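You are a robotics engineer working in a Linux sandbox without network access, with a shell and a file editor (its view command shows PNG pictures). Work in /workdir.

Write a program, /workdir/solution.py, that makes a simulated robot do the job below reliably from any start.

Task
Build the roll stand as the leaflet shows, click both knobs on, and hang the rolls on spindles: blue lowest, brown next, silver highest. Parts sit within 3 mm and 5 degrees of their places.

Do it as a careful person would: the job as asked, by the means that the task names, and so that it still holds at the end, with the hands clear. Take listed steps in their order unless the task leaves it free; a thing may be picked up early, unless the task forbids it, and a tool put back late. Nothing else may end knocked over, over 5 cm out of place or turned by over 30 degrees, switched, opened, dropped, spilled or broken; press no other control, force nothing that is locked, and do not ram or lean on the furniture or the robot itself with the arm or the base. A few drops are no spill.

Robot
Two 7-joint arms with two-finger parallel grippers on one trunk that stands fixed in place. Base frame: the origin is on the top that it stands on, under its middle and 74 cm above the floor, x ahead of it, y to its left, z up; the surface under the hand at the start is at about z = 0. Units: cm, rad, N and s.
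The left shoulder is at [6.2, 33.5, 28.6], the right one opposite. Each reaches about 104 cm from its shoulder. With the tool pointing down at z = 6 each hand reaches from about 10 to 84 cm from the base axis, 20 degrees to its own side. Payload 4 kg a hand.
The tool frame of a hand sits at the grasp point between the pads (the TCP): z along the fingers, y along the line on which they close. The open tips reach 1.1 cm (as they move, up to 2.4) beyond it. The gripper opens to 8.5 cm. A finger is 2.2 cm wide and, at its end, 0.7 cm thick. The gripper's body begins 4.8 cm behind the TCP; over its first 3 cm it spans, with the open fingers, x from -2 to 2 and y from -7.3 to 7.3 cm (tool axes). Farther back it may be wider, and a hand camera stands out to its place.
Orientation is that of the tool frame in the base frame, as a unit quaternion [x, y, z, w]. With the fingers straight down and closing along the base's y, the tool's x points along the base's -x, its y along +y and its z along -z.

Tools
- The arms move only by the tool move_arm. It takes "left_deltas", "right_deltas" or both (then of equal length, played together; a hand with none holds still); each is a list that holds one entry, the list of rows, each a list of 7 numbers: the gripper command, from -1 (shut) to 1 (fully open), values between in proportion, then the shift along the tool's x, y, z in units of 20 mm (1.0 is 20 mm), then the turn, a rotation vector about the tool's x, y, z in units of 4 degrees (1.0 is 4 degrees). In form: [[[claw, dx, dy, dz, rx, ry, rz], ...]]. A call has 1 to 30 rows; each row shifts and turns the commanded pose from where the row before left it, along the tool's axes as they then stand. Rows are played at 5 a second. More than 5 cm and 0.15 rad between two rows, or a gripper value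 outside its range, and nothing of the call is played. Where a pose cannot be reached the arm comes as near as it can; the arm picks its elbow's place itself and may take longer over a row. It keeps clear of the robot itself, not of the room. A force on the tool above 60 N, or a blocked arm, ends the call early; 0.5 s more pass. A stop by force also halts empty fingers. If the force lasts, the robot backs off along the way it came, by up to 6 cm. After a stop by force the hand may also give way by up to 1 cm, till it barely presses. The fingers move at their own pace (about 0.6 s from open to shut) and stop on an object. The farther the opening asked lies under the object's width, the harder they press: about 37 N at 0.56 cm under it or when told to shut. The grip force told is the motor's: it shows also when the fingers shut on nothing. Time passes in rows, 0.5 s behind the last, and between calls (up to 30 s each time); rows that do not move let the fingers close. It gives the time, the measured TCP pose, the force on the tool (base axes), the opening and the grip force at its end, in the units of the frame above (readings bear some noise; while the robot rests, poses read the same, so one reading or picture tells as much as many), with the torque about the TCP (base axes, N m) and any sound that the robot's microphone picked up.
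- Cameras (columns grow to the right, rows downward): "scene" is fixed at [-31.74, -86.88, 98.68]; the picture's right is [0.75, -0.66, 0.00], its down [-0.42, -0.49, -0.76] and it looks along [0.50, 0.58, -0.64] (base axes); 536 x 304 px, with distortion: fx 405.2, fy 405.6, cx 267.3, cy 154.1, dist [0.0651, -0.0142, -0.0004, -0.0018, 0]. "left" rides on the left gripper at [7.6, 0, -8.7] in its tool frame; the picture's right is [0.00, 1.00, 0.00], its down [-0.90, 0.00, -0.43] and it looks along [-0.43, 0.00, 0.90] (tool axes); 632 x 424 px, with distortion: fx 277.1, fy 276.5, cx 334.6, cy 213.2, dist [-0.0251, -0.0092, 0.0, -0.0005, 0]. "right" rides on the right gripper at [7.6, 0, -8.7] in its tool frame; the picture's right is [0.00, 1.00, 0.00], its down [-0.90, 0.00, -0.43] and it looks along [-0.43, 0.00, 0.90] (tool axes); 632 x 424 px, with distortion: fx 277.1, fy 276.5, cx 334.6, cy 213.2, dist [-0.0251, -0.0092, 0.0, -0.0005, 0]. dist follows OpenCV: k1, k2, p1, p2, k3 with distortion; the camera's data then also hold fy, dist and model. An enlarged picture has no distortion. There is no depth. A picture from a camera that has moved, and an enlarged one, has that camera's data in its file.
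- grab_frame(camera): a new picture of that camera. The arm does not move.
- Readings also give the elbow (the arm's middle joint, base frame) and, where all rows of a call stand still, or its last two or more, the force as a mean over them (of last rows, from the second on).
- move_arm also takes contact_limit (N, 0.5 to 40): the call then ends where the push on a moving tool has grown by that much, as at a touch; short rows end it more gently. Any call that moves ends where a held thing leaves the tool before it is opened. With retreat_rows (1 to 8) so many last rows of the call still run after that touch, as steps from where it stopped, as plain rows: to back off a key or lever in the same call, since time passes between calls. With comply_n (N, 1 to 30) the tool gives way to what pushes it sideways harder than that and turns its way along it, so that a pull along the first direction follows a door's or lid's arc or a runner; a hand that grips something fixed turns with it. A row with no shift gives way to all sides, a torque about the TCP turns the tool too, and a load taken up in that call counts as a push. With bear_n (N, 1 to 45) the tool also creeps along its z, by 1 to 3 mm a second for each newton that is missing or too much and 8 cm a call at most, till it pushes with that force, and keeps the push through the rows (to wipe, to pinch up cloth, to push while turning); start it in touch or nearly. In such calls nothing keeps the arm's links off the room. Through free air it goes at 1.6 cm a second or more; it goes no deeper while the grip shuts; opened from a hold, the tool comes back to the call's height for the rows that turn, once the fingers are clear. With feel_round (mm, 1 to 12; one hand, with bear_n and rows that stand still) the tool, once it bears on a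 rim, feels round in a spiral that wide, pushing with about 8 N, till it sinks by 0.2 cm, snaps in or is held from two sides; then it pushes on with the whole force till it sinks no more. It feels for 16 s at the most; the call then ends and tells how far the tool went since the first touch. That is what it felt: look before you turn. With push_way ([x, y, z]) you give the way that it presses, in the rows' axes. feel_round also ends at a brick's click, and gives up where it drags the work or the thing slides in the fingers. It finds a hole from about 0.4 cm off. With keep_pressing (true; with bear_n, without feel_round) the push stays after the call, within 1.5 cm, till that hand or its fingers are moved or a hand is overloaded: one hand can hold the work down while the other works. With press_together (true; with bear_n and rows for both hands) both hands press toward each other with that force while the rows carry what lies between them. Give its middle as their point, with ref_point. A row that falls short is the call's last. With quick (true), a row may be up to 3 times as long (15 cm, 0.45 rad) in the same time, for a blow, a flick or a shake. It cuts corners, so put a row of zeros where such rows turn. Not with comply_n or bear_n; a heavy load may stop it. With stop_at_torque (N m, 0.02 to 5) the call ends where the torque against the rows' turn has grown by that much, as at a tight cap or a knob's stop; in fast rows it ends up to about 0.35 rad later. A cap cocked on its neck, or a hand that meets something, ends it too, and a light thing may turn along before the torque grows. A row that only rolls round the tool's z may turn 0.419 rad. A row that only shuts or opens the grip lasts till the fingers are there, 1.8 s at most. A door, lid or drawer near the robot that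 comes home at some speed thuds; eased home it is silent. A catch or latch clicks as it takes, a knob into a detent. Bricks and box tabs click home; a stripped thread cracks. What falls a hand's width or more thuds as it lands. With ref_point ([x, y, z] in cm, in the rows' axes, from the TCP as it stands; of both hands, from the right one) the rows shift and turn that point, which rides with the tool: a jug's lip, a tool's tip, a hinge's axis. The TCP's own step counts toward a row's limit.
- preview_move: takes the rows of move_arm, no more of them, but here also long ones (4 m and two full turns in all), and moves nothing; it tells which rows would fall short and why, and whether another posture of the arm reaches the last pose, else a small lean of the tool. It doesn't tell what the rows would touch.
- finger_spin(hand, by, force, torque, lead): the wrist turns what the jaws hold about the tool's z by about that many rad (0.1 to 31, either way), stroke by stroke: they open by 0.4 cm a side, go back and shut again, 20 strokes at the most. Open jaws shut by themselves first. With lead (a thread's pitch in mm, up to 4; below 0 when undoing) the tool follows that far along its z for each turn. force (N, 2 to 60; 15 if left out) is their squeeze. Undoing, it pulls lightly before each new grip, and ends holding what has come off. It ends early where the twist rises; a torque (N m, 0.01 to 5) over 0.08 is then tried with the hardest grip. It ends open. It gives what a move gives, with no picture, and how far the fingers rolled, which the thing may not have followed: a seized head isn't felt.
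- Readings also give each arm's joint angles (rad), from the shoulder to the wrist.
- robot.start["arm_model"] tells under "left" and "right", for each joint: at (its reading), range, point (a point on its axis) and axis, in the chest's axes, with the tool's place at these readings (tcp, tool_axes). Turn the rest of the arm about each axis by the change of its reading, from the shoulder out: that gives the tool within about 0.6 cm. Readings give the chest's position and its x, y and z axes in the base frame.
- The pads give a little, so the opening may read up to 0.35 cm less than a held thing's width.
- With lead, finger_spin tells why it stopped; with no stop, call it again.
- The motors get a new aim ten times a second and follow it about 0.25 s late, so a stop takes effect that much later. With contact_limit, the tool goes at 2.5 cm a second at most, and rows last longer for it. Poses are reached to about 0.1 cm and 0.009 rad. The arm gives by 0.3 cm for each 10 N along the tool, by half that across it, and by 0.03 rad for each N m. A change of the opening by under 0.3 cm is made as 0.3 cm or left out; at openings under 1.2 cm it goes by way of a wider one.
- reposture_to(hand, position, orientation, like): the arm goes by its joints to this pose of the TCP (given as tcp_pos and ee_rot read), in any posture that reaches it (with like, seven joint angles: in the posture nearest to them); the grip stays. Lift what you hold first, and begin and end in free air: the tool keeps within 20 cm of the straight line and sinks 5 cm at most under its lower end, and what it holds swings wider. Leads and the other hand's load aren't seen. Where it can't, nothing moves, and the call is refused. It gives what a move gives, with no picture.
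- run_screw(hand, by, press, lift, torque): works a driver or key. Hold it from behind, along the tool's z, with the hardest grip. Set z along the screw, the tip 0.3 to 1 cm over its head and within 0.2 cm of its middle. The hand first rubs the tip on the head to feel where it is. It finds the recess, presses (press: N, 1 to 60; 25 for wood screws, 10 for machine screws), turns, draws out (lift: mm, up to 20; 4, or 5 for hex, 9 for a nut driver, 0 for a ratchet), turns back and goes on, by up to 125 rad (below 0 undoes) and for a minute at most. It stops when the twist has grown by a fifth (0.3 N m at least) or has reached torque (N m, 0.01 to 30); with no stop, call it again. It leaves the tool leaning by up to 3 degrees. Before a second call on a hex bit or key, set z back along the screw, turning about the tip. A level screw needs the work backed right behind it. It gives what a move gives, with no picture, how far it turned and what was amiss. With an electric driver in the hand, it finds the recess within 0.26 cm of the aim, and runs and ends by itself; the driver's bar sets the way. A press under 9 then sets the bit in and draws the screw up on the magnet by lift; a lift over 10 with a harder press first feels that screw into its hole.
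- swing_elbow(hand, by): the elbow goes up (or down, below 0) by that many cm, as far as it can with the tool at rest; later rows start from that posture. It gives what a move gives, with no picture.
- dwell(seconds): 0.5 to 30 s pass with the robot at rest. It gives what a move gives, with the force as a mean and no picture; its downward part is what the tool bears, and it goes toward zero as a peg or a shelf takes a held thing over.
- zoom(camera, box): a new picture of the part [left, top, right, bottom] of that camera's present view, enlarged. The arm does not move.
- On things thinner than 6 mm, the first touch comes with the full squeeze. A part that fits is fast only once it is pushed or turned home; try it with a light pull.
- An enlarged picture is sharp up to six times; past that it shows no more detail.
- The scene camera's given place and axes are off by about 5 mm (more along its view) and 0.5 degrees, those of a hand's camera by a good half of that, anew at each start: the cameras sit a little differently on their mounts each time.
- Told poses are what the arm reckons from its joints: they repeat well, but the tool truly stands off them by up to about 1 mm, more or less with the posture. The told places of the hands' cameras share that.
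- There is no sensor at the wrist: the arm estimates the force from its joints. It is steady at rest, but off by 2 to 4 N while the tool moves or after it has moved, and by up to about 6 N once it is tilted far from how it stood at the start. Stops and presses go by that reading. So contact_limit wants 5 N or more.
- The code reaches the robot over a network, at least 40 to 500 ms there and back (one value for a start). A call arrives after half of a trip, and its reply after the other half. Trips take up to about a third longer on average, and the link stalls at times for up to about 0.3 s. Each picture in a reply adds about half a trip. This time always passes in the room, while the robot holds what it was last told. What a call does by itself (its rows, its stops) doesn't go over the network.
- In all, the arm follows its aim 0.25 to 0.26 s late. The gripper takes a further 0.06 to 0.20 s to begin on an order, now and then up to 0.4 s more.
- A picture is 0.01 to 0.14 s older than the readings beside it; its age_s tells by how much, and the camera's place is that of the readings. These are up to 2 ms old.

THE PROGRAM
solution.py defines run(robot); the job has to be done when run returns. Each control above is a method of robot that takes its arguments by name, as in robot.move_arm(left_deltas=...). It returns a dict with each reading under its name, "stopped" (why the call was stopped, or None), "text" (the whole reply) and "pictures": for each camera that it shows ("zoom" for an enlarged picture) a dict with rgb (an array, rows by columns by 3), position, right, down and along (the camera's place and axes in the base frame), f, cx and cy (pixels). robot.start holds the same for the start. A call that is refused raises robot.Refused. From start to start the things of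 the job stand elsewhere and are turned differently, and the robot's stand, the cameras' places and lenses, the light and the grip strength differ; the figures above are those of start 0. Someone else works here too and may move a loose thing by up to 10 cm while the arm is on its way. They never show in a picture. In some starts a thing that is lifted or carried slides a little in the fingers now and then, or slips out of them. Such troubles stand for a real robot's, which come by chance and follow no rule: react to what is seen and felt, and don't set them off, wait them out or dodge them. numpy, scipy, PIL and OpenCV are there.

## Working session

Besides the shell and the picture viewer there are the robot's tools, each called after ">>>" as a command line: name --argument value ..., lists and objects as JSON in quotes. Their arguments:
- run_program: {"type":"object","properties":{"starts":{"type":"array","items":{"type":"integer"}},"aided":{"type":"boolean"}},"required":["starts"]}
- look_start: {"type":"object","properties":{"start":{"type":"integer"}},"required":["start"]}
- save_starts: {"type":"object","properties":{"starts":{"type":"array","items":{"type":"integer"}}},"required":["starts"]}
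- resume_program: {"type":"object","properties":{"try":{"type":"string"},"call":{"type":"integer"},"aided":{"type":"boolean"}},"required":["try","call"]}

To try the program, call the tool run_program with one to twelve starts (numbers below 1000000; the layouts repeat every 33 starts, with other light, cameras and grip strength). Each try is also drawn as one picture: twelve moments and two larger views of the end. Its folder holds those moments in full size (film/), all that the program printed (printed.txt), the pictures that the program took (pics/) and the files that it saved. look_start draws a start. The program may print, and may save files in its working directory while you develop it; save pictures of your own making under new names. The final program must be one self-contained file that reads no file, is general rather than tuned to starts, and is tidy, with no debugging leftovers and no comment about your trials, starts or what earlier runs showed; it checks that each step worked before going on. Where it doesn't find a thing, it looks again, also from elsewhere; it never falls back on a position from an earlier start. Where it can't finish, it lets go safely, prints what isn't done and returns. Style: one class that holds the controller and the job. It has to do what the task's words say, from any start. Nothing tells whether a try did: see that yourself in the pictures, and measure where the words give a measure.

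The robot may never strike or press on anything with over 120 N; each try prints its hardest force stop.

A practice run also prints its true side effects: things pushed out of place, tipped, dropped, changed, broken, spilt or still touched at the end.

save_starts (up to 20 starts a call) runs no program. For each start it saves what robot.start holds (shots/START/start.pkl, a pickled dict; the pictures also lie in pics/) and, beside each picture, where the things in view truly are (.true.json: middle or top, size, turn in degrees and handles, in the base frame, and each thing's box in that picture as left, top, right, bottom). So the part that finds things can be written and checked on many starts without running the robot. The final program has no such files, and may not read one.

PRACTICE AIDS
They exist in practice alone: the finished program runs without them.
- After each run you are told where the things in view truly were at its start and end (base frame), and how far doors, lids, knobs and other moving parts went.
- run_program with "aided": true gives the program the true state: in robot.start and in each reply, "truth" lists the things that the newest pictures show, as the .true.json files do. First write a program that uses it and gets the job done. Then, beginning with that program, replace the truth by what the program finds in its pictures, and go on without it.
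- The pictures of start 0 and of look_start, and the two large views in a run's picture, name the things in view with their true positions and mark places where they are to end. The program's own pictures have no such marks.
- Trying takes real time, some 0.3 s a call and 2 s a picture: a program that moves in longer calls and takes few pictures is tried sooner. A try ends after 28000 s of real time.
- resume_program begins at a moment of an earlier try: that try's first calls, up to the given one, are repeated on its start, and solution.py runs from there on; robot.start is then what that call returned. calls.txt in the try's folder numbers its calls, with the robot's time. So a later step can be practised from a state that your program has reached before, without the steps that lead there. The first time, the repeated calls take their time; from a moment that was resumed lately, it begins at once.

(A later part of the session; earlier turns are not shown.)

```bash
cd /workdir; cat dev/p2_arm.py
```

```text
class RollStand:
    """The robot's controller and the job."""

    def __init__(self, robot):
        self.robot = robot
        self.arms = {hand: self.arm_model(hand) for hand in HANDS}
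        self.joints, self.tool, self.width = {}, {}, {}
        self.read(robot.start)
        self.asked = {hand: OPEN for hand in HANDS}
        self.holds = {hand: [] for hand in HANDS}
        pictures = robot.start["pictures"]
        self.camera = {hand: inverse(self.tool[hand]) @ frame(*[pictures[hand][key] for key in ("right", "down", "position")])
                       for hand in HANDS}
        self.mount = {hand: np.eye(4) for hand in HANDS}
        self.white = {}
        self.heard = ""
        self.parts = {}
        self.fixtures = [self.new_part("mast foot", np.eye(4))]
        self.limits = [(Z, 19.0), (-X, -62.0), (-Y, -max(50.0, self.tool["left"][1, 3] + 9))]
        self.done = []

    @staticmethod
    def new_part(kind, pose, name=None):
        return Record(name=name or kind, kind=kind, shape=SHAPES[kind], pose=pose, grip=None, taken=None,
                      placed=False, lost=False)

    # ------------------------------------------------------------ the arms' model

    def arm_model(self, hand):
        """Joint axes and tool pose with all joints at zero, where the arm points straight up."""
        told = self.robot.start["arm_model"][hand]
        chest = shift(*self.robot.start["chest position"])
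        chest[:3, :3] = np.transpose(self.robot.start["chest axes"])
        points, axes = [], []
        for point, axis, at in zip(told["point"], unit(told["axis"]), told["at"]):
            points.append(moved(chest, np.array(point)))
            axes.append(chest[:3, :3] @ axis)
            chest = chest @ shift(*point) @ turn(axis, -np.degrees(at)) @ inverse(shift(*point))
        points, axes = np.array(points), np.array(axes)
        skew = np.zeros((7, 4, 4))
        skew[:, :3, :3] = np.cross(np.eye(3), axes[:, None])
        skew[:, :3, 3] = np.cross(points, axes)
        tool = chest @ frame(*told["tool_axes"][:2], told["tcp"])
        low, high = np.transpose(told["range"])
        return Record(points=np.c_[points, np.ones(7)], axes=axes, skew=skew, square=skew @ skew, tool=tool,
                      low=np.maximum(low + 0.06, [-9, -9, -9, 0.3, -9, -9, -9]), high=high - [.06, .06, .06, .03, .06, .04, .06])

    def forward(self, hand, joints):
        """The tool's pose, and a point on each joint's axis and its direction."""
        arm = self.arms[hand]
        links = np.eye(4) + np.sin(joints)[:, None, None] * arm.skew + (1 - np.cos(joints))[:, None, None] * arm.square
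        for k in range(1, 7):
            links[k] = links[k - 1] @ links[k]
        return (links[6] @ arm.tool, np.einsum("kij,kj->ki", links[:, :3], arm.points),
                np.einsum("kij,kj->ki", links[:, :3, :3], arm.axes))

    def follow(self, hand, joints, poses):
        """The postures that the arm takes along these poses, or None where a joint runs out."""
        arm, postures = self.arms[hand], []
        low, high = np.minimum(arm.low, joints), np.maximum(arm.high, joints)
        for pose in poses:
            joints = self.settle(hand, joints, pose)
            if joints is None or np.any(joints < low - 0.01) or np.any(joints > high + 0.01):
                return None
            postures.append(joints)
        return postures

    def settle(self, hand, joints, pose):
        """The posture at this pose that the least joint motion leads to."""
        for _ in range(8):
            tool, points, axes = self.forward(hand, joints)
            error = np.r_[(pose[:3, 3] - tool[:3, 3]) / 100, cv2.Rodrigues(pose[:3, :3] @ tool[:3, :3].T)[0][:, 0]]
            if norm(error) < 5e-4:
                return joints
            jacobian = np.vstack([np.cross(axes, tool[:3, 3] - points).T / 100, axes.T])
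            joints = joints + jacobian.T @ np.linalg.solve(jacobian @ jacobian.T + 1e-5 * np.eye(6), error)
        return None

    def postures(self, hand, pose):
        """Elbow-up postures at this pose, the easiest first."""
        arm = self.arms[hand]
        shoulder = np.r_[arm.points[0, :2], arm.points[1, 2]]
        upper, fore, last = np.diff([arm.points[1, 2], arm.points[3, 2], arm.points[5, 2], arm.tool[2, 3]])
        span = pose[:3, 3] - last * pose[:3, 2] - shoulder
        reach, along = norm(span), unit(span)
        if not 24 < reach < upper + fore - 0.7:
            return []
        foot = (upper ** 2 - fore ** 2 + reach ** 2) / (2 * reach)
        signs = np.sign(arm.axes.sum(1))

        def splits(rotation):
            first, second = np.arctan2(rotation[1, 2], rotation[0, 2]), np.arccos(np.clip(rotation[2, 2], -1, 1))
            third = np.arctan2(rotation[2, 1], -rotation[2, 0])
            return [(first, second, third), (first + np.pi, -second, third + np.pi)]

        found = []
        for swivel in (1, 15, -15, 35, -35, 55, -55):
            aside = turn(along, swivel)[:3, :3] @ unit(Z - along * along[2])
            to_elbow = foot * along + np.sqrt(upper ** 2 - foot ** 2) * aside
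            hinge = unit(np.cross(to_elbow, span))
            first = np.column_stack([np.cross(hinge, unit(to_elbow)), hinge, unit(to_elbow)])
            bend = angle(to_elbow, span - to_elbow)
            rest = (first @ turn(Y, bend)[:3, :3]).T @ pose[:3, :3] @ arm.tool[:3, :3].T
            for a, b in itertools.product(splits(first), splits(rest)):
                joints = (signs * np.r_[a, np.radians(bend), b] + np.pi) % (2 * np.pi) - np.pi
                if np.all(joints > arm.low - 0.05) and np.all(joints < arm.high + 0.05):
                    strain = abs(swivel) / 40 + 0.3 * np.sum(joints[[0, 2, 4]] ** 2) + 0.5 * norm(joints - self.joints[hand])
                    found.append((strain, joints))
        settled = [self.settle(hand, joints, pose) for _, joints in sorted(found, key=lambda item: item[0])[:7]]
        return [q for q in settled if q is not None and np.all(q > arm.low) and np.all(q < arm.high)]

    # ------------------------------------------------------------ room around the arms

    def arm_balls(self, hand, joints):
        """The upper arm and the forearm as rows of x, y, z and radius."""
        points = self.forward(hand, joints)[1]
        centres = np.vstack([np.linspace(points[1], points[3], 9)[2:], np.linspace(points[3], points[5], 8)[1:]])
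        return np.c_[centres, np.r_[np.full(6, 5.5), 7.0, np.full(6, 5.0), 6.0]]

    def trunk_balls(self):
        """The arms' columns and shoulders, and the mast."""
        balls = [(-0.27 * z, 0, 8 + z, 3.0) for z in range(0, 100, 4)]
        for arm in self.arms.values():
            x, y = arm.points[0, :2]
            balls += [(x, y, z, 4.8) for z in np.arange(0, 23, 2.0)] + [(x, y, 25.5, 5.8), (x, y, 29, 6.3)]
        return np.array(balls)

    def load_points(self, hand):
        """What this hand carries, as points in the tool's axes."""
        loads = [moved(part.grip, part.shape.points[::3]) for part in self.holds[hand]]
        return np.vstack(loads) if loads else np.zeros((0, 3))

    def coarse_balls(self, hand, joints):
        """An arm in this posture with its hand and its load, in a coarse form."""
        balls = hand_balls(round(self.width[hand], 1))
        fine = balls[:, 3] < 1
        load = self.load_points(hand)[::6]
        balls = np.vstack([balls[~fine], balls[fine][::7] + [0, 0, 0, 0.6], np.c_[load, np.ones(len(load))]])
        return np.vstack([self.arm_balls(hand, joints), carried(self.forward(hand, joints)[0], balls)])

    def obstacles(self, hand, without=(), alone=False):
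        """All that this hand has to keep clear of; alone leaves out the other arm."""
        things = [part for part in list(self.parts.values()) + self.fixtures
                  if part.grip is None and not any(part is left_out for left_out in without)]
        other = [] if alone else [self.coarse_balls(OTHER[hand], self.joints[OTHER[hand]]) + [0, 0, 0, 1.0]]
        return Record(things=things, balls=np.vstack([self.trunk_balls()] + other))

    def room(self, balls, obstacles):
        """The least distance between these balls and the obstacles."""
        centres, radii = balls[:, :3], balls[:, 3]
        least = min(np.min(centres @ normal - offset - radii) for normal, offset in self.limits)
        low, high = centres.min(0) - 12, centres.max(0) + 12
        for thing in obstacles.things:
            near = norm(centres - moved(thing.pose, thing.shape.middle)) - radii < thing.shape.radius + 4
            if near.any():
                least = min(least, np.min(distance(thing.shape, moved(inverse(thing.pose), centres[near])) - radii[near]))
        others = obstacles.balls[np.all((obstacles.balls[:, :3] > low) & (obstacles.balls[:, :3] < high), axis=1)]
        return min(least, apart(balls, others))

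    def hand_room(self, poses, opening, obstacles, load=None, enough=-np.inf):
        """The least room for the hand and its load over these poses; it gives up below enough."""
        balls = hand_balls(round(opening, 1))
        if load is not None and len(load):
            balls = np.vstack([balls, np.c_[load, np.zeros(len(load))]])
        least = np.inf
        for pose in poses:
            least = min(least, self.room(carried(pose, balls), obstacles))
            if least < enough:
                break
        return least

    def arm_room(self, hand, postures, obstacles):
        """The least room for the arm's links, and between the hand and its own upper arm."""
        least = np.inf
        for joints in postures:
            balls, tool = self.arm_balls(hand, joints), self.forward(hand, joints)[0]
            fist = moved(tool, np.array([[0, 0, 0], [0, 0, -6], [3, 0, -10], [0, 0, -14]]))
            least = min(least, self.room(balls[1:], obstacles), np.min(norm(fist[:, None] - balls[:5, :3])) - 12)
        return least

    def passable(self, hand, joints, stops, obstacles):
        """Whether the arm, in this posture at the first stop, can go on through all the others."""
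        rest = self.follow(hand, joints, line(stops, 3.0))
        return rest is not None and self.arm_room(hand, [joints] + rest[::-2], obstacles) > 1.0

    def posture_for(self, hand, stops, obstacles):
        return next((joints for joints in self.postures(hand, stops[0]) if self.passable(hand, joints, stops, obstacles)), None)

    # ------------------------------------------------------------ moving

    def read(self, reply):
        for hand in HANDS:
            self.joints[hand] = np.array(reply[hand + "_joint angles"])
            self.tool[hand] = shift(*reply[hand + "_tcp_pos"])
            self.tool[hand][:3, :3] = Rotation.from_quat(reply[hand + "_ee_rot"]).as_matrix()
            self.width[hand] = float(np.clip(reply[hand + "_grip_width"], 0, OPEN))
        self.reply = reply

    def carry_on(self, reply):
        """Takes in a reply, and moves what the hands hold along with them."""
        self.read(reply)
        self.heard += str(reply.get("heard", ""))
        for hand in HANDS:
            for part in self.holds[hand]:
                part.pose = self.tool[hand] @ part.grip
        for hand, load in self.holds.items():
            if load and (self.width[hand] < load[0].shape.width - 0.6 or reply[hand + "_grasp_force"] < 1.0):
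                for part in self.unload(hand):
                    part.lost = True
                raise Trouble(f"the {load[0].name} slipped out of the {hand} hand")
        return reply["stopped"]

    def unload(self, hand):
        load, self.holds[hand] = self.holds[hand], []
        for part in load:
            part.grip = None
        return load

    def rows(self, hand, poses):
        grip = 2 * self.asked[hand] / OPEN - 1
        steps = [gap(a, b) for a, b in zip([self.tool[hand]] + poses, poses)]
        return [[grip] + [float(v) for v in step / [2, 2, 2, 4, 4, 4]] for step in steps]

    def play(self, hand, poses, **options):
        """Moves the tool through the poses; gives why it was stopped, if it was."""
        for first in range(0, len(poses), 30):
            rows = self.rows(hand, poses[first:first + 30])
            stopped = self.carry_on(self.robot.move_arm(**{hand + "_deltas": [rows]}, **options))
            if stopped:
                return stopped
        return None

    def move(self, hand, *stops, step=3.0):
        """A move in free air along straight lines."""
        stopped = self.play(hand, line([self.tool[hand], *stops], step))
        if stopped or norm(gap(self.tool[hand], stops[-1])[:3]) > 1.0:
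            raise Trouble(f"the {hand} hand did not get there ({stopped})")

    def home_in(self, hand, pose):
        """A move, and then small ones until the tool stands right at the pose."""
        for _ in range(3):
            off = gap(self.tool[hand], pose)
            if norm(off[:3]) < 0.09 and norm(off[3:]) < 0.3:
                break
            self.move(hand, pose, step=2.0)

    def fingers(self, hand, opening):
        self.asked[hand] = float(np.clip(opening, 0, OPEN))
        self.play(hand, [self.tool[hand]])

    def sweep_is_clear(self, hand, a, b, obstacles, margin):
        """Whether the arm can swing by its joints from posture a to posture b."""
        count = int(np.abs(b - a).max() / 0.07) + 2
        postures = np.linspace(a, b, count)
        poses = [self.forward(hand, joints)[0] for joints in postures]
        places = np.array([pose[:3, 3] for pose in poses])
        if np.max(norm(places - np.linspace(places[0], places[-1], count))) > 14 or places[:, 2].min() < places[[0, -1], 2].min() - 3:
            return False
        opening, load = self.width[hand], self.load_points(hand)
        need = min(margin, self.hand_room([poses[0], poses[-1]], opening, obstacles, load) - 0.3)
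        middle_first = sorted(range(1, count - 1), key=lambda k: (k % 4 > 0, abs(k - count / 2)))
        if self.hand_room([poses[k] for k in middle_first], opening, obstacles, load, need) < need:
            return False
        return self.arm_room(hand, postures[::3], obstacles) > min(1.0, self.arm_room(hand, [a, b], obstacles) - 0.3)

    def route(self, hand, goal, margin):
        """Postures that lead from the present one to the goal by clear swings, or None."""
        obstacles, start = self.obstacles(hand), self.joints[hand]
        if self.sweep_is_clear(hand, start, goal, obstacles, margin):
            return [goal]
        nodes = [start, goal]
        for end in (start, goal):
            pose = self.forward(hand, end)[0]
            outward = unit((pose[:3, 3] - self.arms[hand].points[0, :3]) * [1, 1, 0])
            for way in (8 * Z, 16 * Z, 26 * Z, -10 * pose[:3, 2], 12 * Z + 10 * outward, 22 * Z + 14 * outward):
                postures = self.follow(hand, end, line([pose, shift(*way) @ pose]))
                nodes += postures[-1:] if postures else []
        for between in np.linspace(start, goal, 5)[1:-1]:
            pose = self.forward(hand, between)[0]
            for place in (np.r_[pose[:2, 3], 30.0], np.r_[pose[:2, 3], 40.0], np.r_[36.0, 0.5 * pose[1, 3], 36.0]):
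                postures = self.follow(hand, between, line([pose, shift(*(place - pose[:3, 3])) @ pose]))
                nodes += postures[-1:] if postures else []
        opening, load = self.width[hand], self.load_points(hand)
        nodes[2:] = [q for q in nodes[2:] if self.hand_room([self.forward(hand, q)[0]], opening, obstacles, load) > margin]

        def length(i, j):
            return norm((nodes[i] - nodes[j]) * [1, 2, 1, 2, 0.5, 1, 0.3])

        queue, reached = [(0.0, 0.0, [0])], set()
        while queue:
            _, cost, path = heapq.heappop(queue)
            last = path[-1]
            if last in reached or (last and not self.sweep_is_clear(hand, nodes[path[-2]], nodes[last], obstacles, margin)):
                continue
            if last == 1:
                return [nodes[k] for k in path[1:]]
            reached.add(last)
            for k in set(range(len(nodes))) - reached:
                total = cost + length(last, k) + 0.5
                heapq.heappush(queue, (total + length(k, 1), total, path + [k]))
        return None

    def curve(self, hand, a, b):
        """Tool poses, a row apart, along which the joints turn evenly from posture a to posture b."""
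        shares = np.linspace(0, 1, 25)
        poses = [self.forward(hand, a + share * (b - a))[0] for share in shares]
        ways = np.array([gap(*pair) for pair in zip(poses, poses[1:])])
        rows = np.r_[0, np.cumsum(np.maximum(norm(ways[:, :3]) / 3.6, norm(ways[:, 3:]) / 7) + 1e-6)]
        marks = np.r_[np.linspace(0.4, rows[-1] - 0.4, int(rows[-1]) + 2) if rows[-1] > 1 else [], rows[-1]]
        return [self.forward(hand, a + share * (b - a))[0] for share in np.interp(marks, rows, shares)]

    def reposture(self, hand, joints):
        if np.abs(self.joints[hand] - joints).max() < 0.1:
            return
        pose = self.forward(hand, joints)[0]
        try:
            stopped = self.carry_on(self.robot.reposture_to(hand=hand, position=pose[:3, 3].tolist(), like=joints.tolist(),
                                                            orientation=Rotation.from_matrix(pose[:3, :3]).as_quat().tolist()))
        except self.robot.Refused as refusal:
            raise Trouble(f"the {hand} arm cannot swing there ({refusal})") from None
        if stopped:
            raise Trouble(f"the {hand} arm was stopped on its way ({stopped})")

    def travel(self, hand, goal, stops=(), alone=False):
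        """Takes the arm to a posture, or one as good for going on through the stops, round whatever is in the way."""
        nodes = self.route(hand, goal, 3.0) or self.route(hand, goal, 1.2)
        if nodes is None:
            raise Trouble(f"no clear way for the {hand} arm")
        obstacles = self.obstacles(hand)
        for a, b in zip([self.joints[hand]] + nodes, nodes):
            poses = self.curve(hand, a, b)
            postures = self.follow(hand, self.joints[hand], poses)
            if postures is None or self.arm_room(hand, postures[::2], obstacles) < min(1.0, self.arm_room(hand, [a, b], obstacles) - 0.3):
                self.reposture(hand, a)
                self.reposture(hand, b)
            elif stopped := self.play(hand, poses):
                raise Trouble(f"the {hand} arm was stopped on its way ({stopped})")
        elbows = [self.forward(hand, joints)[1][3] for joints in (self.joints[hand], goal)]
        obstacles = self.obstacles(hand, alone=alone)
        if norm(elbows[0] - elbows[1]) > 14 or not self.passable(hand, self.joints[hand], [self.tool[hand], *stops], obstacles):
            self.reposture(hand, goal)

    def make_way(self, hand, postures):
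        """Takes the other arm aside, if it is low or near where this arm is going to be."""
        other, now = OTHER[hand], self.joints[OTHER[hand]]
        postures = list(np.linspace(self.joints[hand], postures[0], 4)[1:-1]) + list(postures)
        needed = np.vstack([self.coarse_balls(hand, joints) for joints in postures])
        present = apart(needed, self.coarse_balls(other, now)) if self.tool[other][2, 3] > 20 else -np.inf
        if present > 9:
            return
        wall, obstacles, choices = -self.limits[2][1], self.obstacles(other), []
        spots = [(x, y, 30) for x in (34, 22, 44) for y in ((wall - 17, wall - 26, wall - 36) if other == "left" else (-32, -44, -56, -66))]
        for spot, yaw in itertools.product(spots, (heading(-self.tool[other][:3, 0]), -90, 180, 90)):
            pose = shift(*spot) @ turn(Z, yaw) @ DOWN
            if self.hand_room([pose], self.width[other], obstacles, self.load_points(other)) > 3:
                for joints in self.postures(other, pose)[:2]:
                    free = apart(needed, self.coarse_balls(other, joints))
                    if free > present + 2 and self.arm_room(other, [joints], obstacles) > 2:
                        choices.append((2 * np.abs(joints - now).max() + 6 * max(abs(joints[6]) - 2.5, 0) - min(free, 14), joints))
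        self.travel_to_one(other, choices)

    def travel_to_one(self, hand, choices, before=None):
        """Takes the arm to the cheapest of these postures to which there is a way; tells whether it did."""
        for _, joints in sorted(choices, key=lambda choice: choice[0])[:5]:
            if before:
                before(hand, [joints])
            if self.route(hand, joints, 1.2):
                self.travel(hand, joints)
                return True
        return False

    def visit(self, hand, poses):
        """Takes the hand to one of these poses, an early one or one that is easy to get to; tells whether it did."""
        obstacles, choices = self.obstacles(hand, alone=True), []
        for rank, pose in enumerate(poses):
            if len(choices) < 4 and self.hand_room([pose], self.width[hand], obstacles, self.load_points(hand)) > 1.5:
                joints = self.posture_for(hand, [pose], obstacles)
                if joints is not None:
                    choices.append((0.3 * rank + np.abs(joints - self.joints[hand]).max() + 3 * max(abs(joints[6]) - 2.5, 0), joints))
        return self.travel_to_one(hand, choices, self.make_way)

    def go(self, hand, stops, without=()):
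        """Takes the hand to the first of the stops, in a posture that is good for the others."""
        posture = self.posture_for(hand, stops, self.obstacles(hand, without, alone=True))
        if posture is None:
            raise Trouble(f"the {hand} arm cannot reach there")
        self.make_way(hand, [posture] + self.follow(hand, posture, line(stops, 3.0))[::-4])
        self.travel(hand, posture, stops[1:])
```

```bash
cd /workdir; cat dev/p3_vision.py dev/p4_survey.py dev/p5_handle.py
```

```text
    # ------------------------------------------------------------ seeing

    def look(self, hand):
        return self.new_view(hand, self.robot.grab_frame(camera=hand)["pictures"][hand])

    def new_view(self, hand, picture):
        told = self.tool[hand] @ self.camera[hand]
        view = Record(hand=hand, told=told, pose=told @ self.mount[hand], dist=picture.get("dist", np.zeros(5)),
                      focal=np.array([picture["f"], picture.get("fy", picture["f"])]),
                      centre=np.array([picture["cx"], picture["cy"]]),
                      image=cv2.GaussianBlur(np.float32(picture["rgb"]), (0, 0), 0.6))
        view.screen = self.robot_depths(view)
        tints = np.log(cv2.GaussianBlur(view.image, (0, 0), 0.7) + 2)
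        view.tints = np.dstack([tints[..., 0] - tints[..., 1], tints[..., 2] - tints[..., 1], tints[..., 1]])
        if hand not in self.white:
            self.white[hand] = self.bench_tint(view)
        view.tints -= np.float32([*self.white[hand][:2], np.percentile(view.tints[::4, ::4, 2], 80)])
        return view

    def robot_depths(self, view):
        """At a quarter of the picture's size, how far off the robot itself blocks the view."""
        rows, columns = np.indices(np.array(view.image.shape[:2]) // 4 + 1)
        flat = (4 * np.dstack([columns, rows]) - view.centre) / view.focal
        rays = np.float32(unit(np.dstack([flat * (1 - view.dist[0] * np.sum(flat ** 2, -1, keepdims=True)), np.ones(rows.shape)])))
        depths = np.full(rows.shape, 1000, np.float32)
        other = OTHER[view.hand]
        body = hand_balls(round(self.width[other], 1))
        body = body[body[:, 3] > 1]
        balls = np.vstack([self.trunk_balls(), carried(self.tool[other], body)]
                          + [self.arm_balls(hand, self.joints[hand]) for hand in HANDS])
        for centre, radius in zip(moved(inverse(view.pose), balls[:, :3]), balls[:, 3]):
            if centre[2] > 0 and norm(centre) > radius + 2:
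                depths[rays @ np.float32(centre) > np.sqrt(centre @ centre - radius ** 2)] = centre[2]
        for hand in HANDS:
            palm = (1.7, [(3.4, -4.8), (3.4, -8.0), (0, -8.0), (0, -4.8)])
            for (half, corners), side in itertools.product(finger_pieces(round(self.width[hand], 1)) + [palm], (-1, 1)):
                corners = np.array([(x, side * y, z) for y, z in corners for x in (-half, half)])
                pixels, away = project(view, moved(self.tool[hand], corners))
                if away.min() > 0.5:
                    cv2.fillConvexPoly(depths, cv2.convexHull(np.int32(np.clip(pixels * 4, -1e5, 1e5))), 0.0, shift=4)
        return cv2.erode(depths, np.ones((3, 3)))

    @staticmethod
    def bench_tint(view):
        """The commonest light and nearly neutral tint where the bench top lies in the view."""
        points = np.array(list(itertools.product(np.arange(0, 50, 1.5), np.arange(-55, 55, 1.5), [0.0])))
        pixels, depths = project(view, points)
        tints = sample(view.tints, pixels)[in_sight(view, pixels, depths)]
        tints = tints[norm(tints[:, :2] - [0.08, -0.11]) < 0.22]
        tints = tints[tints[:, 2] > np.percentile(tints[:, 2], 55)]
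        near = norm((tints[:, None] - tints) / [0.03, 0.04, 0.2]) < 1
        return np.median(tints[near[np.argmax(near.sum(1))]], 0)

    @staticmethod
    def body(parts, spread, axes=None):
        """Parts that move as one, with their leeway along and about the given axes (else the bench's, turned with the part)."""
        if axes is None:
            pose = parts[0].pose
            ahead = pose[:3, 0] if abs(pose[2, 0]) < 0.7 else pose[:3, 1]
            axes = shift(*moved(pose, parts[0].shape.middle)) @ turn(Z, heading(ahead))
        return Record(parts=parts, spread=np.array(spread, float), axes=axes, went=np.zeros(6),
                      places=[inverse(axes) @ part.pose for part in parts])

    def traces(self, body, view, leeway):
        """For each part of the body that shows, its edges and the colour steps within the leeway of them."""
        for part in body.parts:
            edges = outline(part, view, self.parts.values())
            if len(edges.points) > 3:
                reach = np.clip(np.percentile(norm(leverage(edges, body.axes) * leeway), 80) * 2.5 + 3, 4, 45)
                yield edges, steps_across(view, edges, part.shape.colour, int(reach))

    @staticmethod
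    def nudge(body, step):
        body.went = gap(body.axes, body.axes @ motion(body.went) @ motion(step))
        for part, place in zip(body.parts, body.places):
            part.pose = body.axes @ motion(body.went) @ place

    @staticmethod
    def stacked(traces):
        """Offsets, weights and pixels per cm of all traces together."""
        most = max(places.shape[1] for _, (places, _) in traces)
        return ([np.vstack([np.pad(steps[k], ((0, 0), (0, most - steps[k].shape[1]))) for _, steps in traces]) for k in (0, 1)]
                + [np.concatenate([norm(edges.gain) for edges, _ in traces])])

    def snap(self, body, views, guesses=30):
        """Brings a body from anywhere within its leeway roughly onto its edges."""
        traces = [trace for view in views for trace in self.traces(body, view, body.spread)]
        if traces:
            slopes = np.vstack([leverage(edges, body.axes) for edges, _ in traces])
            firsts = np.random.default_rng(0).normal(size=(guesses, 6)) * body.spread * np.linspace(0, 1.3, guesses)[:, None]
            blur = 0.35 * np.median(norm(slopes * body.spread) / self.stacked(traces)[2])
            some = slice(None, None, len(slopes) // 400 + 1)
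            self.nudge(body, align(slopes[some], *[rows[some] for rows in self.stacked(traces)], firsts, -body.went,
                                   body.spread, blur * 0.7 ** np.arange(9)))

    def fit(self, bodies, views, loose=(), mounts=False, blurs=(0.15, 0.04)):
        """Lays the bodies exactly on their edges; loose views, and if asked the cameras' mounts, may give as well."""
        spread = np.concatenate([body.spread for body in bodies] + [[0.07] * 3 + [0.07] * 3] * len(loose)
                                + [[0.25, 0.25, 0.45] + [0.35] * 3] * 2 * mounts)
        given = np.zeros((len(loose), 6))
        for blur in blurs:
            traces, slopes = [], []
            for (b, body), view in itertools.product(enumerate(bodies), views):
                for edges, steps in self.traces(body, view, np.r_[[blur] * 3, 0, 0, 0]):
                    rows = np.zeros((len(edges.points), len(spread) // 6, 6))
                    rows[:, b] = leverage(edges, body.axes @ motion(body.went))
                    columns = [len(bodies) + k for k, other in enumerate(loose) if other is view]
                    rows[:, columns + [HANDS.index(view.hand) - 2] * mounts] = -leverage(edges, view.pose)[:, None]
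                    traces.append((edges, steps))
                    slopes.append(rows.reshape(len(rows), -1))
            if not traces:
                return
            went = np.concatenate([body.went for body in bodies] + list(given)
                                  + [gap(np.eye(4), self.mount[hand]) for hand in HANDS] * mounts)
            step = align(np.vstack(slopes), *self.stacked(traces), np.zeros((1, len(spread))), -went, spread,
                         blur * 0.7 ** np.arange(7)).reshape(-1, 6)
            for body, part_step in zip(bodies, step):
                self.nudge(body, part_step)
            given += step[len(bodies):len(bodies) + len(loose)]
            for hand, mount_step in zip(HANDS * mounts, step[-2:]):
                self.mount[hand] = self.mount[hand] @ motion(mount_step)
            for view in views:
                view.pose = view.told @ self.mount[view.hand]
            for view, offset in zip(loose, given):
                view.pose = view.pose @ motion(offset)

    def match(self, part, views, claims=None):
        """How well the part shows on all its sides where it is thought to be (0 to 1), and how many cm of edge are in sight."""
        hits, counts = np.zeros(8), np.zeros(8)
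        for k, view in enumerate(views):
            edges = outline(part, view, self.parts.values())
            if len(edges.points) > 3:
                places, weights = steps_across(view, edges, part.shape.colour, 4)
                width = np.hypot(1.0, 0.05 * norm(edges.gain))[:, None]
                hit = np.max(weights * np.exp(-0.5 * (places / width) ** 2), 1)
                if claims:
                    hit *= 1 - 0.7 * sample(claims[k], edges.pixels)
                outward = edges.gain @ self.body([part], 0).axes[:3, :3]
                sides = np.rint(np.arctan2(outward[:, 1], outward[:, 0]) * 4 / np.pi).astype(int) % 8
                hits += np.bincount(sides, hit * np.where(edges.rim, 1.0, 0.3), 8)
                counts += np.bincount(sides, np.where(edges.rim, 1.0, 0.3), 8)
        return (np.sum(np.sqrt(hits)) / (np.sum(np.sqrt(counts)) + 1)) ** 2, counts.sum() * part.shape.step

    def claimed(self, view, but):
        """A mask of the edges in the view that belong to known parts."""
        mask = np.zeros(view.image.shape[:2], np.float32)
        for part in self.parts.values():
            if part is not but:
                edges = outline(part, view, [other for other in self.parts.values() if other is not but])
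                along = edges.across[:, ::-1] * [1, -1] * norm(edges.gain)[:, None] * part.shape.step / 2
                cv2.polylines(mask, list(np.int32(np.rint(np.stack([edges.pixels - along, edges.pixels + along], 1)))), False, 1.0, 2)
        return mask

    def plan_view(self, part, views, cells, height):
        """Seen from above at this height: where the part's colour shows, and how strong and which way the edges run."""
        points = np.dstack([cells, np.full(cells.shape[:2], height)])
        total, count = np.zeros((3,) + cells.shape[:2], np.float32), np.zeros(cells.shape[:2], np.float32)
        for view in views:
            pixels, depths = project(view, points)
            taken = np.zeros(view.image.shape[:2], np.float32)
            for other in self.parts.values():
                corners, away = project(view, moved(other.pose, other.shape.points))
                if other is not part and other.shape.colour != "grey" and np.sum(away > 1) > 2:
                    cv2.fillConvexPoly(taken, cv2.convexHull(np.int32(corners[away > 1])), 1.0)
            free = in_sight(view, pixels, depths) & (sample(cv2.dilate(taken, np.ones((5, 5))), pixels) < 0.5)
            tints = sample(cv2.blur(view.tints, (2, 2)), pixels)
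            total += free * np.array([likeness(tints, part.shape.colour), *edge_field(tints * [2, 2, 1], 0.06)])
            count += free
        total[0] += 0.1 * 0.2
        return total / (count + 0.1)

    def candidates(self, part, rest, views, area, count):
        """The poses in the area at which the part, resting this way, gets the most votes from the views."""
        cells = np.dstack(np.meshgrid(*[np.arange(low - 18, high + 18, CELL) for low, high in area]))
        size = [fft.next_fast_len(n) for n in cells.shape[:2]]
        heights = moved(rest, part.shape.points)[:, 2]
        layers = np.linspace(heights.min(), heights.max(), 5 if np.ptp(heights) > 6 else 2)
        half = int(part.shape.radius / CELL) + 6
        patch = np.dstack(np.meshgrid(*[CELL / 3 * np.arange(-3 * half - 1, 3 * half + 2)] * 2))
        yaws = np.arange(0, 360 if part.kind == "panel" else 180, max(3, 30 / part.shape.radius))
        votes = np.zeros((len(yaws), size[0], size[1] // 2 + 1), np.complex64)
        for low, high in zip(layers, layers[1:]):
            fields = fft.rfft2(self.plan_view(part, views, cells, (low + high) / 2)[:3 if len(layers) == 2 else 1], size)
            foot = np.float32(np.any([distance(part.shape, moved(inverse(rest), np.dstack([patch, np.full(patch.shape[:2], z)]))) < 0.05
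                                      for z in np.linspace(low + 0.15, high - 0.15, 5)], 0))
            for k, yaw in enumerate(yaws):
                turned = cv2.warpAffine(foot, cv2.getRotationMatrix2D([3 * half + 1] * 2, -yaw, 1), foot.shape)
                inside = cv2.resize(turned, [2 * half + 1] * 2, interpolation=cv2.INTER_AREA)
                ring, sides = cv2.dilate(inside, np.ones((7, 7))) - inside, edge_field(inside[..., None], 0.3)
                kernels = [inside / inside.sum() - 0.6 * ring / ring.sum(), *sides / np.hypot(*sides).sum()]
                votes[k] += np.sum(fields * np.conj(fft.rfft2(np.float32(kernels[:len(fields)]), size)), 0)
        votes = np.roll(fft.irfft2(votes, size), (half, half), (1, 2))[:, :cells.shape[0], :cells.shape[1]]
        votes[:, np.any((cells < np.transpose(area)[0]) | (cells > np.transpose(area)[1]), -1)] = -9
        poses = []
        for _ in range(count):
            k, row, column = np.unravel_index(np.argmax(votes), votes.shape)
            poses.append(shift(*cells[row, column]) @ turn(Z, yaws[k]) @ rest)
            alike = abs(np.sin(np.radians(yaws - yaws[k]) * 180 / (yaws[-1] + yaws[1]))) < 1.5 / part.shape.radius
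            votes[alike] -= 9 * (norm(cells - cells[row, column]) < 2.2)
        return poses

    def find(self, part, views, rests, area):
        """Looks for the part all over the area; gives the match at the best place, where it leaves the part."""
        found, claims = [], [self.claimed(view, part) for view in views]
        for rest, spread in rests:
            for pose in self.candidates(part, rest, views, area, 12 if part.kind in ("panel", "silver") else 4):
                part.pose = pose
                self.snap(self.body([part], spread), views, 12)
                self.fit([self.body([part], spread)], views, blurs=(0.2,))
                score, seen = self.match(part, views, claims)
                found.append((score * min(1.0, seen / part.shape.radius / 2.5) * (not self.overlaps(part)), part.pose))
        score, part.pose = max(found, key=lambda item: item[0])
        return score

    def overlaps(self, part):
        """Whether the part would reach deep into the bench or into another part."""
        points = moved(part.pose, part.shape.points)
        return points[:, 2].min() < -0.7 or any(
            np.mean(distance(other.shape, moved(inverse(other.pose), points)) < -0.1) > 0.12
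            for other in self.parts.values() if other is not part and other.shape.colour != "grey")

    # ------------------------------------------------------------ finding the parts

    def glance(self, hand, target, reach, lean=0.0, yaws=None):
        """A view of the target from above, in a list that is empty if the hand cannot get there."""
        yaws = yaws or (-90, -60, -120, -30, -150, 90, 150, 30)
        if self.visit(hand, [viewpoint(target, reach + more, yaw, lean) for more in (0, 5) for yaw in yaws]):
            return [self.look(hand)]
        return []

    def lookouts(self):
        """Further places to look from: hand and point of the bench."""
        wall = -self.limits[2][1]
        return [("left", (16, min(wall - 14, 54), 0)), ("left", (18, 12, 0)), ("right", (16, -50, 0)), ("right", (18, -14, 0)),
                ("left", (42, wall - 26, 0)), ("right", (42, wall - 90, 0))]

    def locate(self, name, kind, views, area, lookouts):
        """Finds a part in the views, and takes more views from the lookouts until it is sure."""
        part = self.new_part(kind, np.eye(4), name)
        while (score := self.find(part, views[-7:], RESTS[kind], area)) < SURE[kind] and lookouts:
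            views += self.glance(*lookouts.pop(0), 44)
        print(name, round(score, 2), part.pose[:3, 3].round(1))  # DEV
        if score < 0.7 * SURE[kind]:
            raise Trouble(f"the {name} is nowhere to be seen")
        self.parts[name] = part
        return part

    def survey(self):
        """Finds all parts, and how the cameras sit on the hands."""
        views, near = [], []
        for hand, side in (("left", 1), ("right", -1)):
            views += self.glance(hand, (26, 29 * side, 0), 52, yaws=(-35, -60, -10, -90))
        base = self.locate("base", "base", views, [(15, 50), (-30, 40)], [("right", (32, -10, 0)), ("left", (32, 15, 0))])
        middle = base.pose[:3, 3] + BASE_TOP * Z
        self.limits[2] = (-Y, -middle[1] - 56)
        for hand, side in (("right", -1), ("left", 1)):
            near += self.glance(hand, middle, 33, 15, (-60, -40, -80)) + self.glance(hand, middle, 34, 5, (-170, -150, 170, -125))
            views += self.glance(hand, (35, middle[1] + 32 * side, 0), 47, yaws=(-150, -125, -100, 180))
        self.snap(self.body([base], FLAT), near)
        self.fit([self.body([base], STILL)], views + near, views + near, mounts=True, blurs=(0.6, 0.4, 0.2, 0.1))
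        lookouts, bench = self.lookouts(), [(-4, 52), (middle[1] - 62, middle[1] + 62)]
        for name in ("tie", "rail", "spindle 1", "spindle 2", "spindle 3", "blue", "brown", "panel 1", "panel 2"):
            self.locate(name, name.split()[0], views, bench, lookouts)
        self.fit([self.body([part], STILL) for part in self.parts.values() if part.kind not in SEATS], views + near, views + near, mounts=True)
        for name, side in (("left tray", 1), ("right tray", -1)):
            tray = self.locate(name, name, views, [(22, 45), sorted(middle[1] + side * np.array([20, 52]))], [])
            tray.pose = tray.pose @ turn(Z, -90 * round(heading(tray.pose[:3, 0]) / 90))
        for name in ("knob 1", "knob 2", "silver"):
            self.locate(name, name.split()[0], views, bench, lookouts)
        left, right = (self.parts[name].pose[:3, 3] for name in ("left tray", "right tray"))
        leaflet = unit(np.array([-26.5, 0, 19.3]))
        self.limits = [(Z, 0.0), (-X, -right[0] - 38), (-Y, -max((left[1] + right[1]) / 2 + 56, left[1] + 21)),
                       (leaflet, leaflet[0] * (right[0] + 15))]

    # ------------------------------------------------------------ choosing holds

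    @staticmethod
    def approach(tool):
        """The stops for taking something with the tool at this pose."""
        return [tool @ shift(z=-7), tool, shift(z=7) @ tool]

    def delivery(self, kind, tool):
        """The stops for putting a part on the stand with the tool at this pose."""
        axes = self.parts["base"].pose[:3, :3]
        return [shift(*axes @ offset) @ tool for offset in ENTRIES[kind]] + [tool, tool @ shift(z=-7)]

    def choices(self, hand, part, poses, hold, opening, stops_for, joints, limit=30.0):
        """Ever easier ones of the part's poses for this hold: their cost, the pose and the posture."""
        obstacles = self.obstacles(hand, [part], alone=True)
        tools = [pose @ hold for pose in poses]
        now = self.forward(hand, joints)[0]
        costs = [angle(tool[:3, 2], -Z) / 30 + norm(gap(now, tool)[3:]) / 400 for tool in tools]
        for k in np.argsort(costs):
            if costs[k] >= limit:
                break
            stops = stops_for(tools[k])
            room = self.hand_room([tools[k]] + line(stops, 1.5), opening, obstacles, enough=0.02)
            cost = costs[k] + 4 * max(0.45 - room, 0)
            if room >= 0.02 and cost < limit and (posture := self.posture_for(hand, stops, obstacles)) is not None:
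                cost += 0.1 * np.abs(posture - joints).max() + max(abs(posture[6]) - 2.6, 0) + 4 * max(1.1 - posture[3], 0)
                yield cost, poses[k], posture
                limit = min(limit, cost)

    def easiest(self, *arguments):
        return min(self.choices(*arguments), key=lambda choice: choice[0], default=(np.inf, None, None))

    def plan(self, part, goals, hands=HANDS):
        """The best hand and hold for taking the part, and if there are goals for bringing it to one of them; or None."""
        best, least = None, 30.0
        for hand in sorted(hands, key=lambda side: norm(self.arms[side].points[0, :3] - part.pose[:3, 3])):
            for cost, hold, opening in holds(part.kind):
                if cost >= least:
                    break
                taking, pose, posture = self.easiest(hand, part, twins(part.kind, part.pose), hold, opening,
                                                     self.approach, self.joints[hand], least - cost)
                setting, goal = 0.0, None
                if goals and pose is not None:
                    setting, goal, _ = self.easiest(hand, part, goals, hold, part.shape.width + RELEASE,
                                                    partial(self.delivery, part.kind), posture, least - cost - taking)
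                if cost + taking + setting < least:
                    least = cost + taking + setting
                    best = Record(cost=least, part=part, hand=hand, hold=hold, opening=opening, pose=pose, goal=goal)
            least -= 0.5
        return best

    # ------------------------------------------------------------ taking and letting go

    def clasp(self, hand, part):
        """Closes the fingers on the part, on a roll by stages and only so far that it holds; tells whether it does."""
        width = part.shape.width
        if part.kind not in SEATS:
            self.fingers(hand, 0)
            return abs(self.width[hand] + 0.05 - width) < 0.25
        for under in (0.33, 0.43, 0.53, 0.63):
            self.fingers(hand, width + 0.3)
            self.fingers(hand, width - under)
            print(f"  ({under:.2f} {self.width[hand]} {self.reply[hand + '_grasp_force']})", end="")  # DEV
            if self.reply[hand + "_grasp_force"] > GENTLE:
                return self.width[hand] < width + 0.25
        return False

    def pick(self, plan):
        hand, part = plan.hand, plan.part
        part.pose = plan.pose
        print(part.kind, hand, round(plan.cost, 2), self.reply["t"])  # DEV
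        self.fingers(hand, plan.opening)
        self.go(hand, self.approach(part.pose @ plan.hold), [part])
        view = self.look(hand)
        body = self.body([part], (0.3, 0.3, 0.15, 0.5, 0.5, 1.0))
        self.snap(body, [view])
        self.fit([body], [view])
        level = part.pose[2, 3] - KNOB_HEIGHT / 2
        if part.kind == "knob" and level < BASE_TOP + 0.5:
            eye = view.pose[:3, 3] - part.pose[:3, 3]
            part.pose = shift(*eye * (round(level) - level) / eye[2]) @ part.pose
        score, seen = self.match(part, [view])
        print(" pick", part.name, hand, body.went, round(score, 2), round(seen))  # DEV
        part.lost = True
        if score < 0.6 * SURE[part.kind]:
            raise Trouble(f"the {part.name} is not where it was")
        back, grasp, lifted = self.approach(part.pose @ plan.hold)
        self.move(hand, back, grasp @ shift(z=-5))
        if self.play(hand, line([self.tool[hand], grasp], 0.5), contact_limit=10):
            raise Trouble(f"the {hand} hand met something on its way to the {part.name}")
        if not self.clasp(hand, part):
            raise Trouble(f"the {hand} hand has no proper hold on the {part.name} ({self.width[hand]})")
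        off = gap(np.eye(4), inverse(self.tool[hand]) @ grasp) * [1, 0, 1, 0, 1, 0]
        part.grip = part.taken = motion(off) @ inverse(plan.hold)
        part.lost, self.holds[hand] = False, [part]
        self.move(hand, shift(z=2) @ self.tool[hand], step=0.7)
        self.move(hand, lifted, step=2.0)
        self.sight(hand)

    def sight(self, hand, bodies=()):
        """Measures how the load sits in the hand, and in the same picture where the other bodies are."""
        view, parts = self.look(hand), self.holds[hand]
        for part in parts:
            part.pose = self.tool[hand] @ part.taken
        load = self.body(parts, IN_HAND, self.tool[hand])
        for body in [load, *bodies]:
            self.snap(body, [view])
        self.fit([load, *bodies], [view])
        for part in parts:
            part.grip = inverse(self.tool[hand]) @ part.pose
        score, seen = self.match(part, [view])
        print("  hand", load.went[[0, 1, 2, 4, 5]], round(score, 2), round(seen), *[b.went for b in bodies], *[round(self.match(b.parts[0], [view])[0], 2) for b in bodies])  # DEV
        return view

    def release(self, hand):
        """Lets go, and draws the hand back."""
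        self.fingers(hand, self.unload(hand)[0].shape.width + RELEASE)
        away = self.tool[hand] @ shift(z=-7)
        self.play(hand, line([self.tool[hand], away @ shift(z=4.5)], 1.0))
        self.move(hand, away)

    def holder(self, part):
        return next((hand for hand in HANDS if any(part is held for held in self.holds[hand])), None)
```

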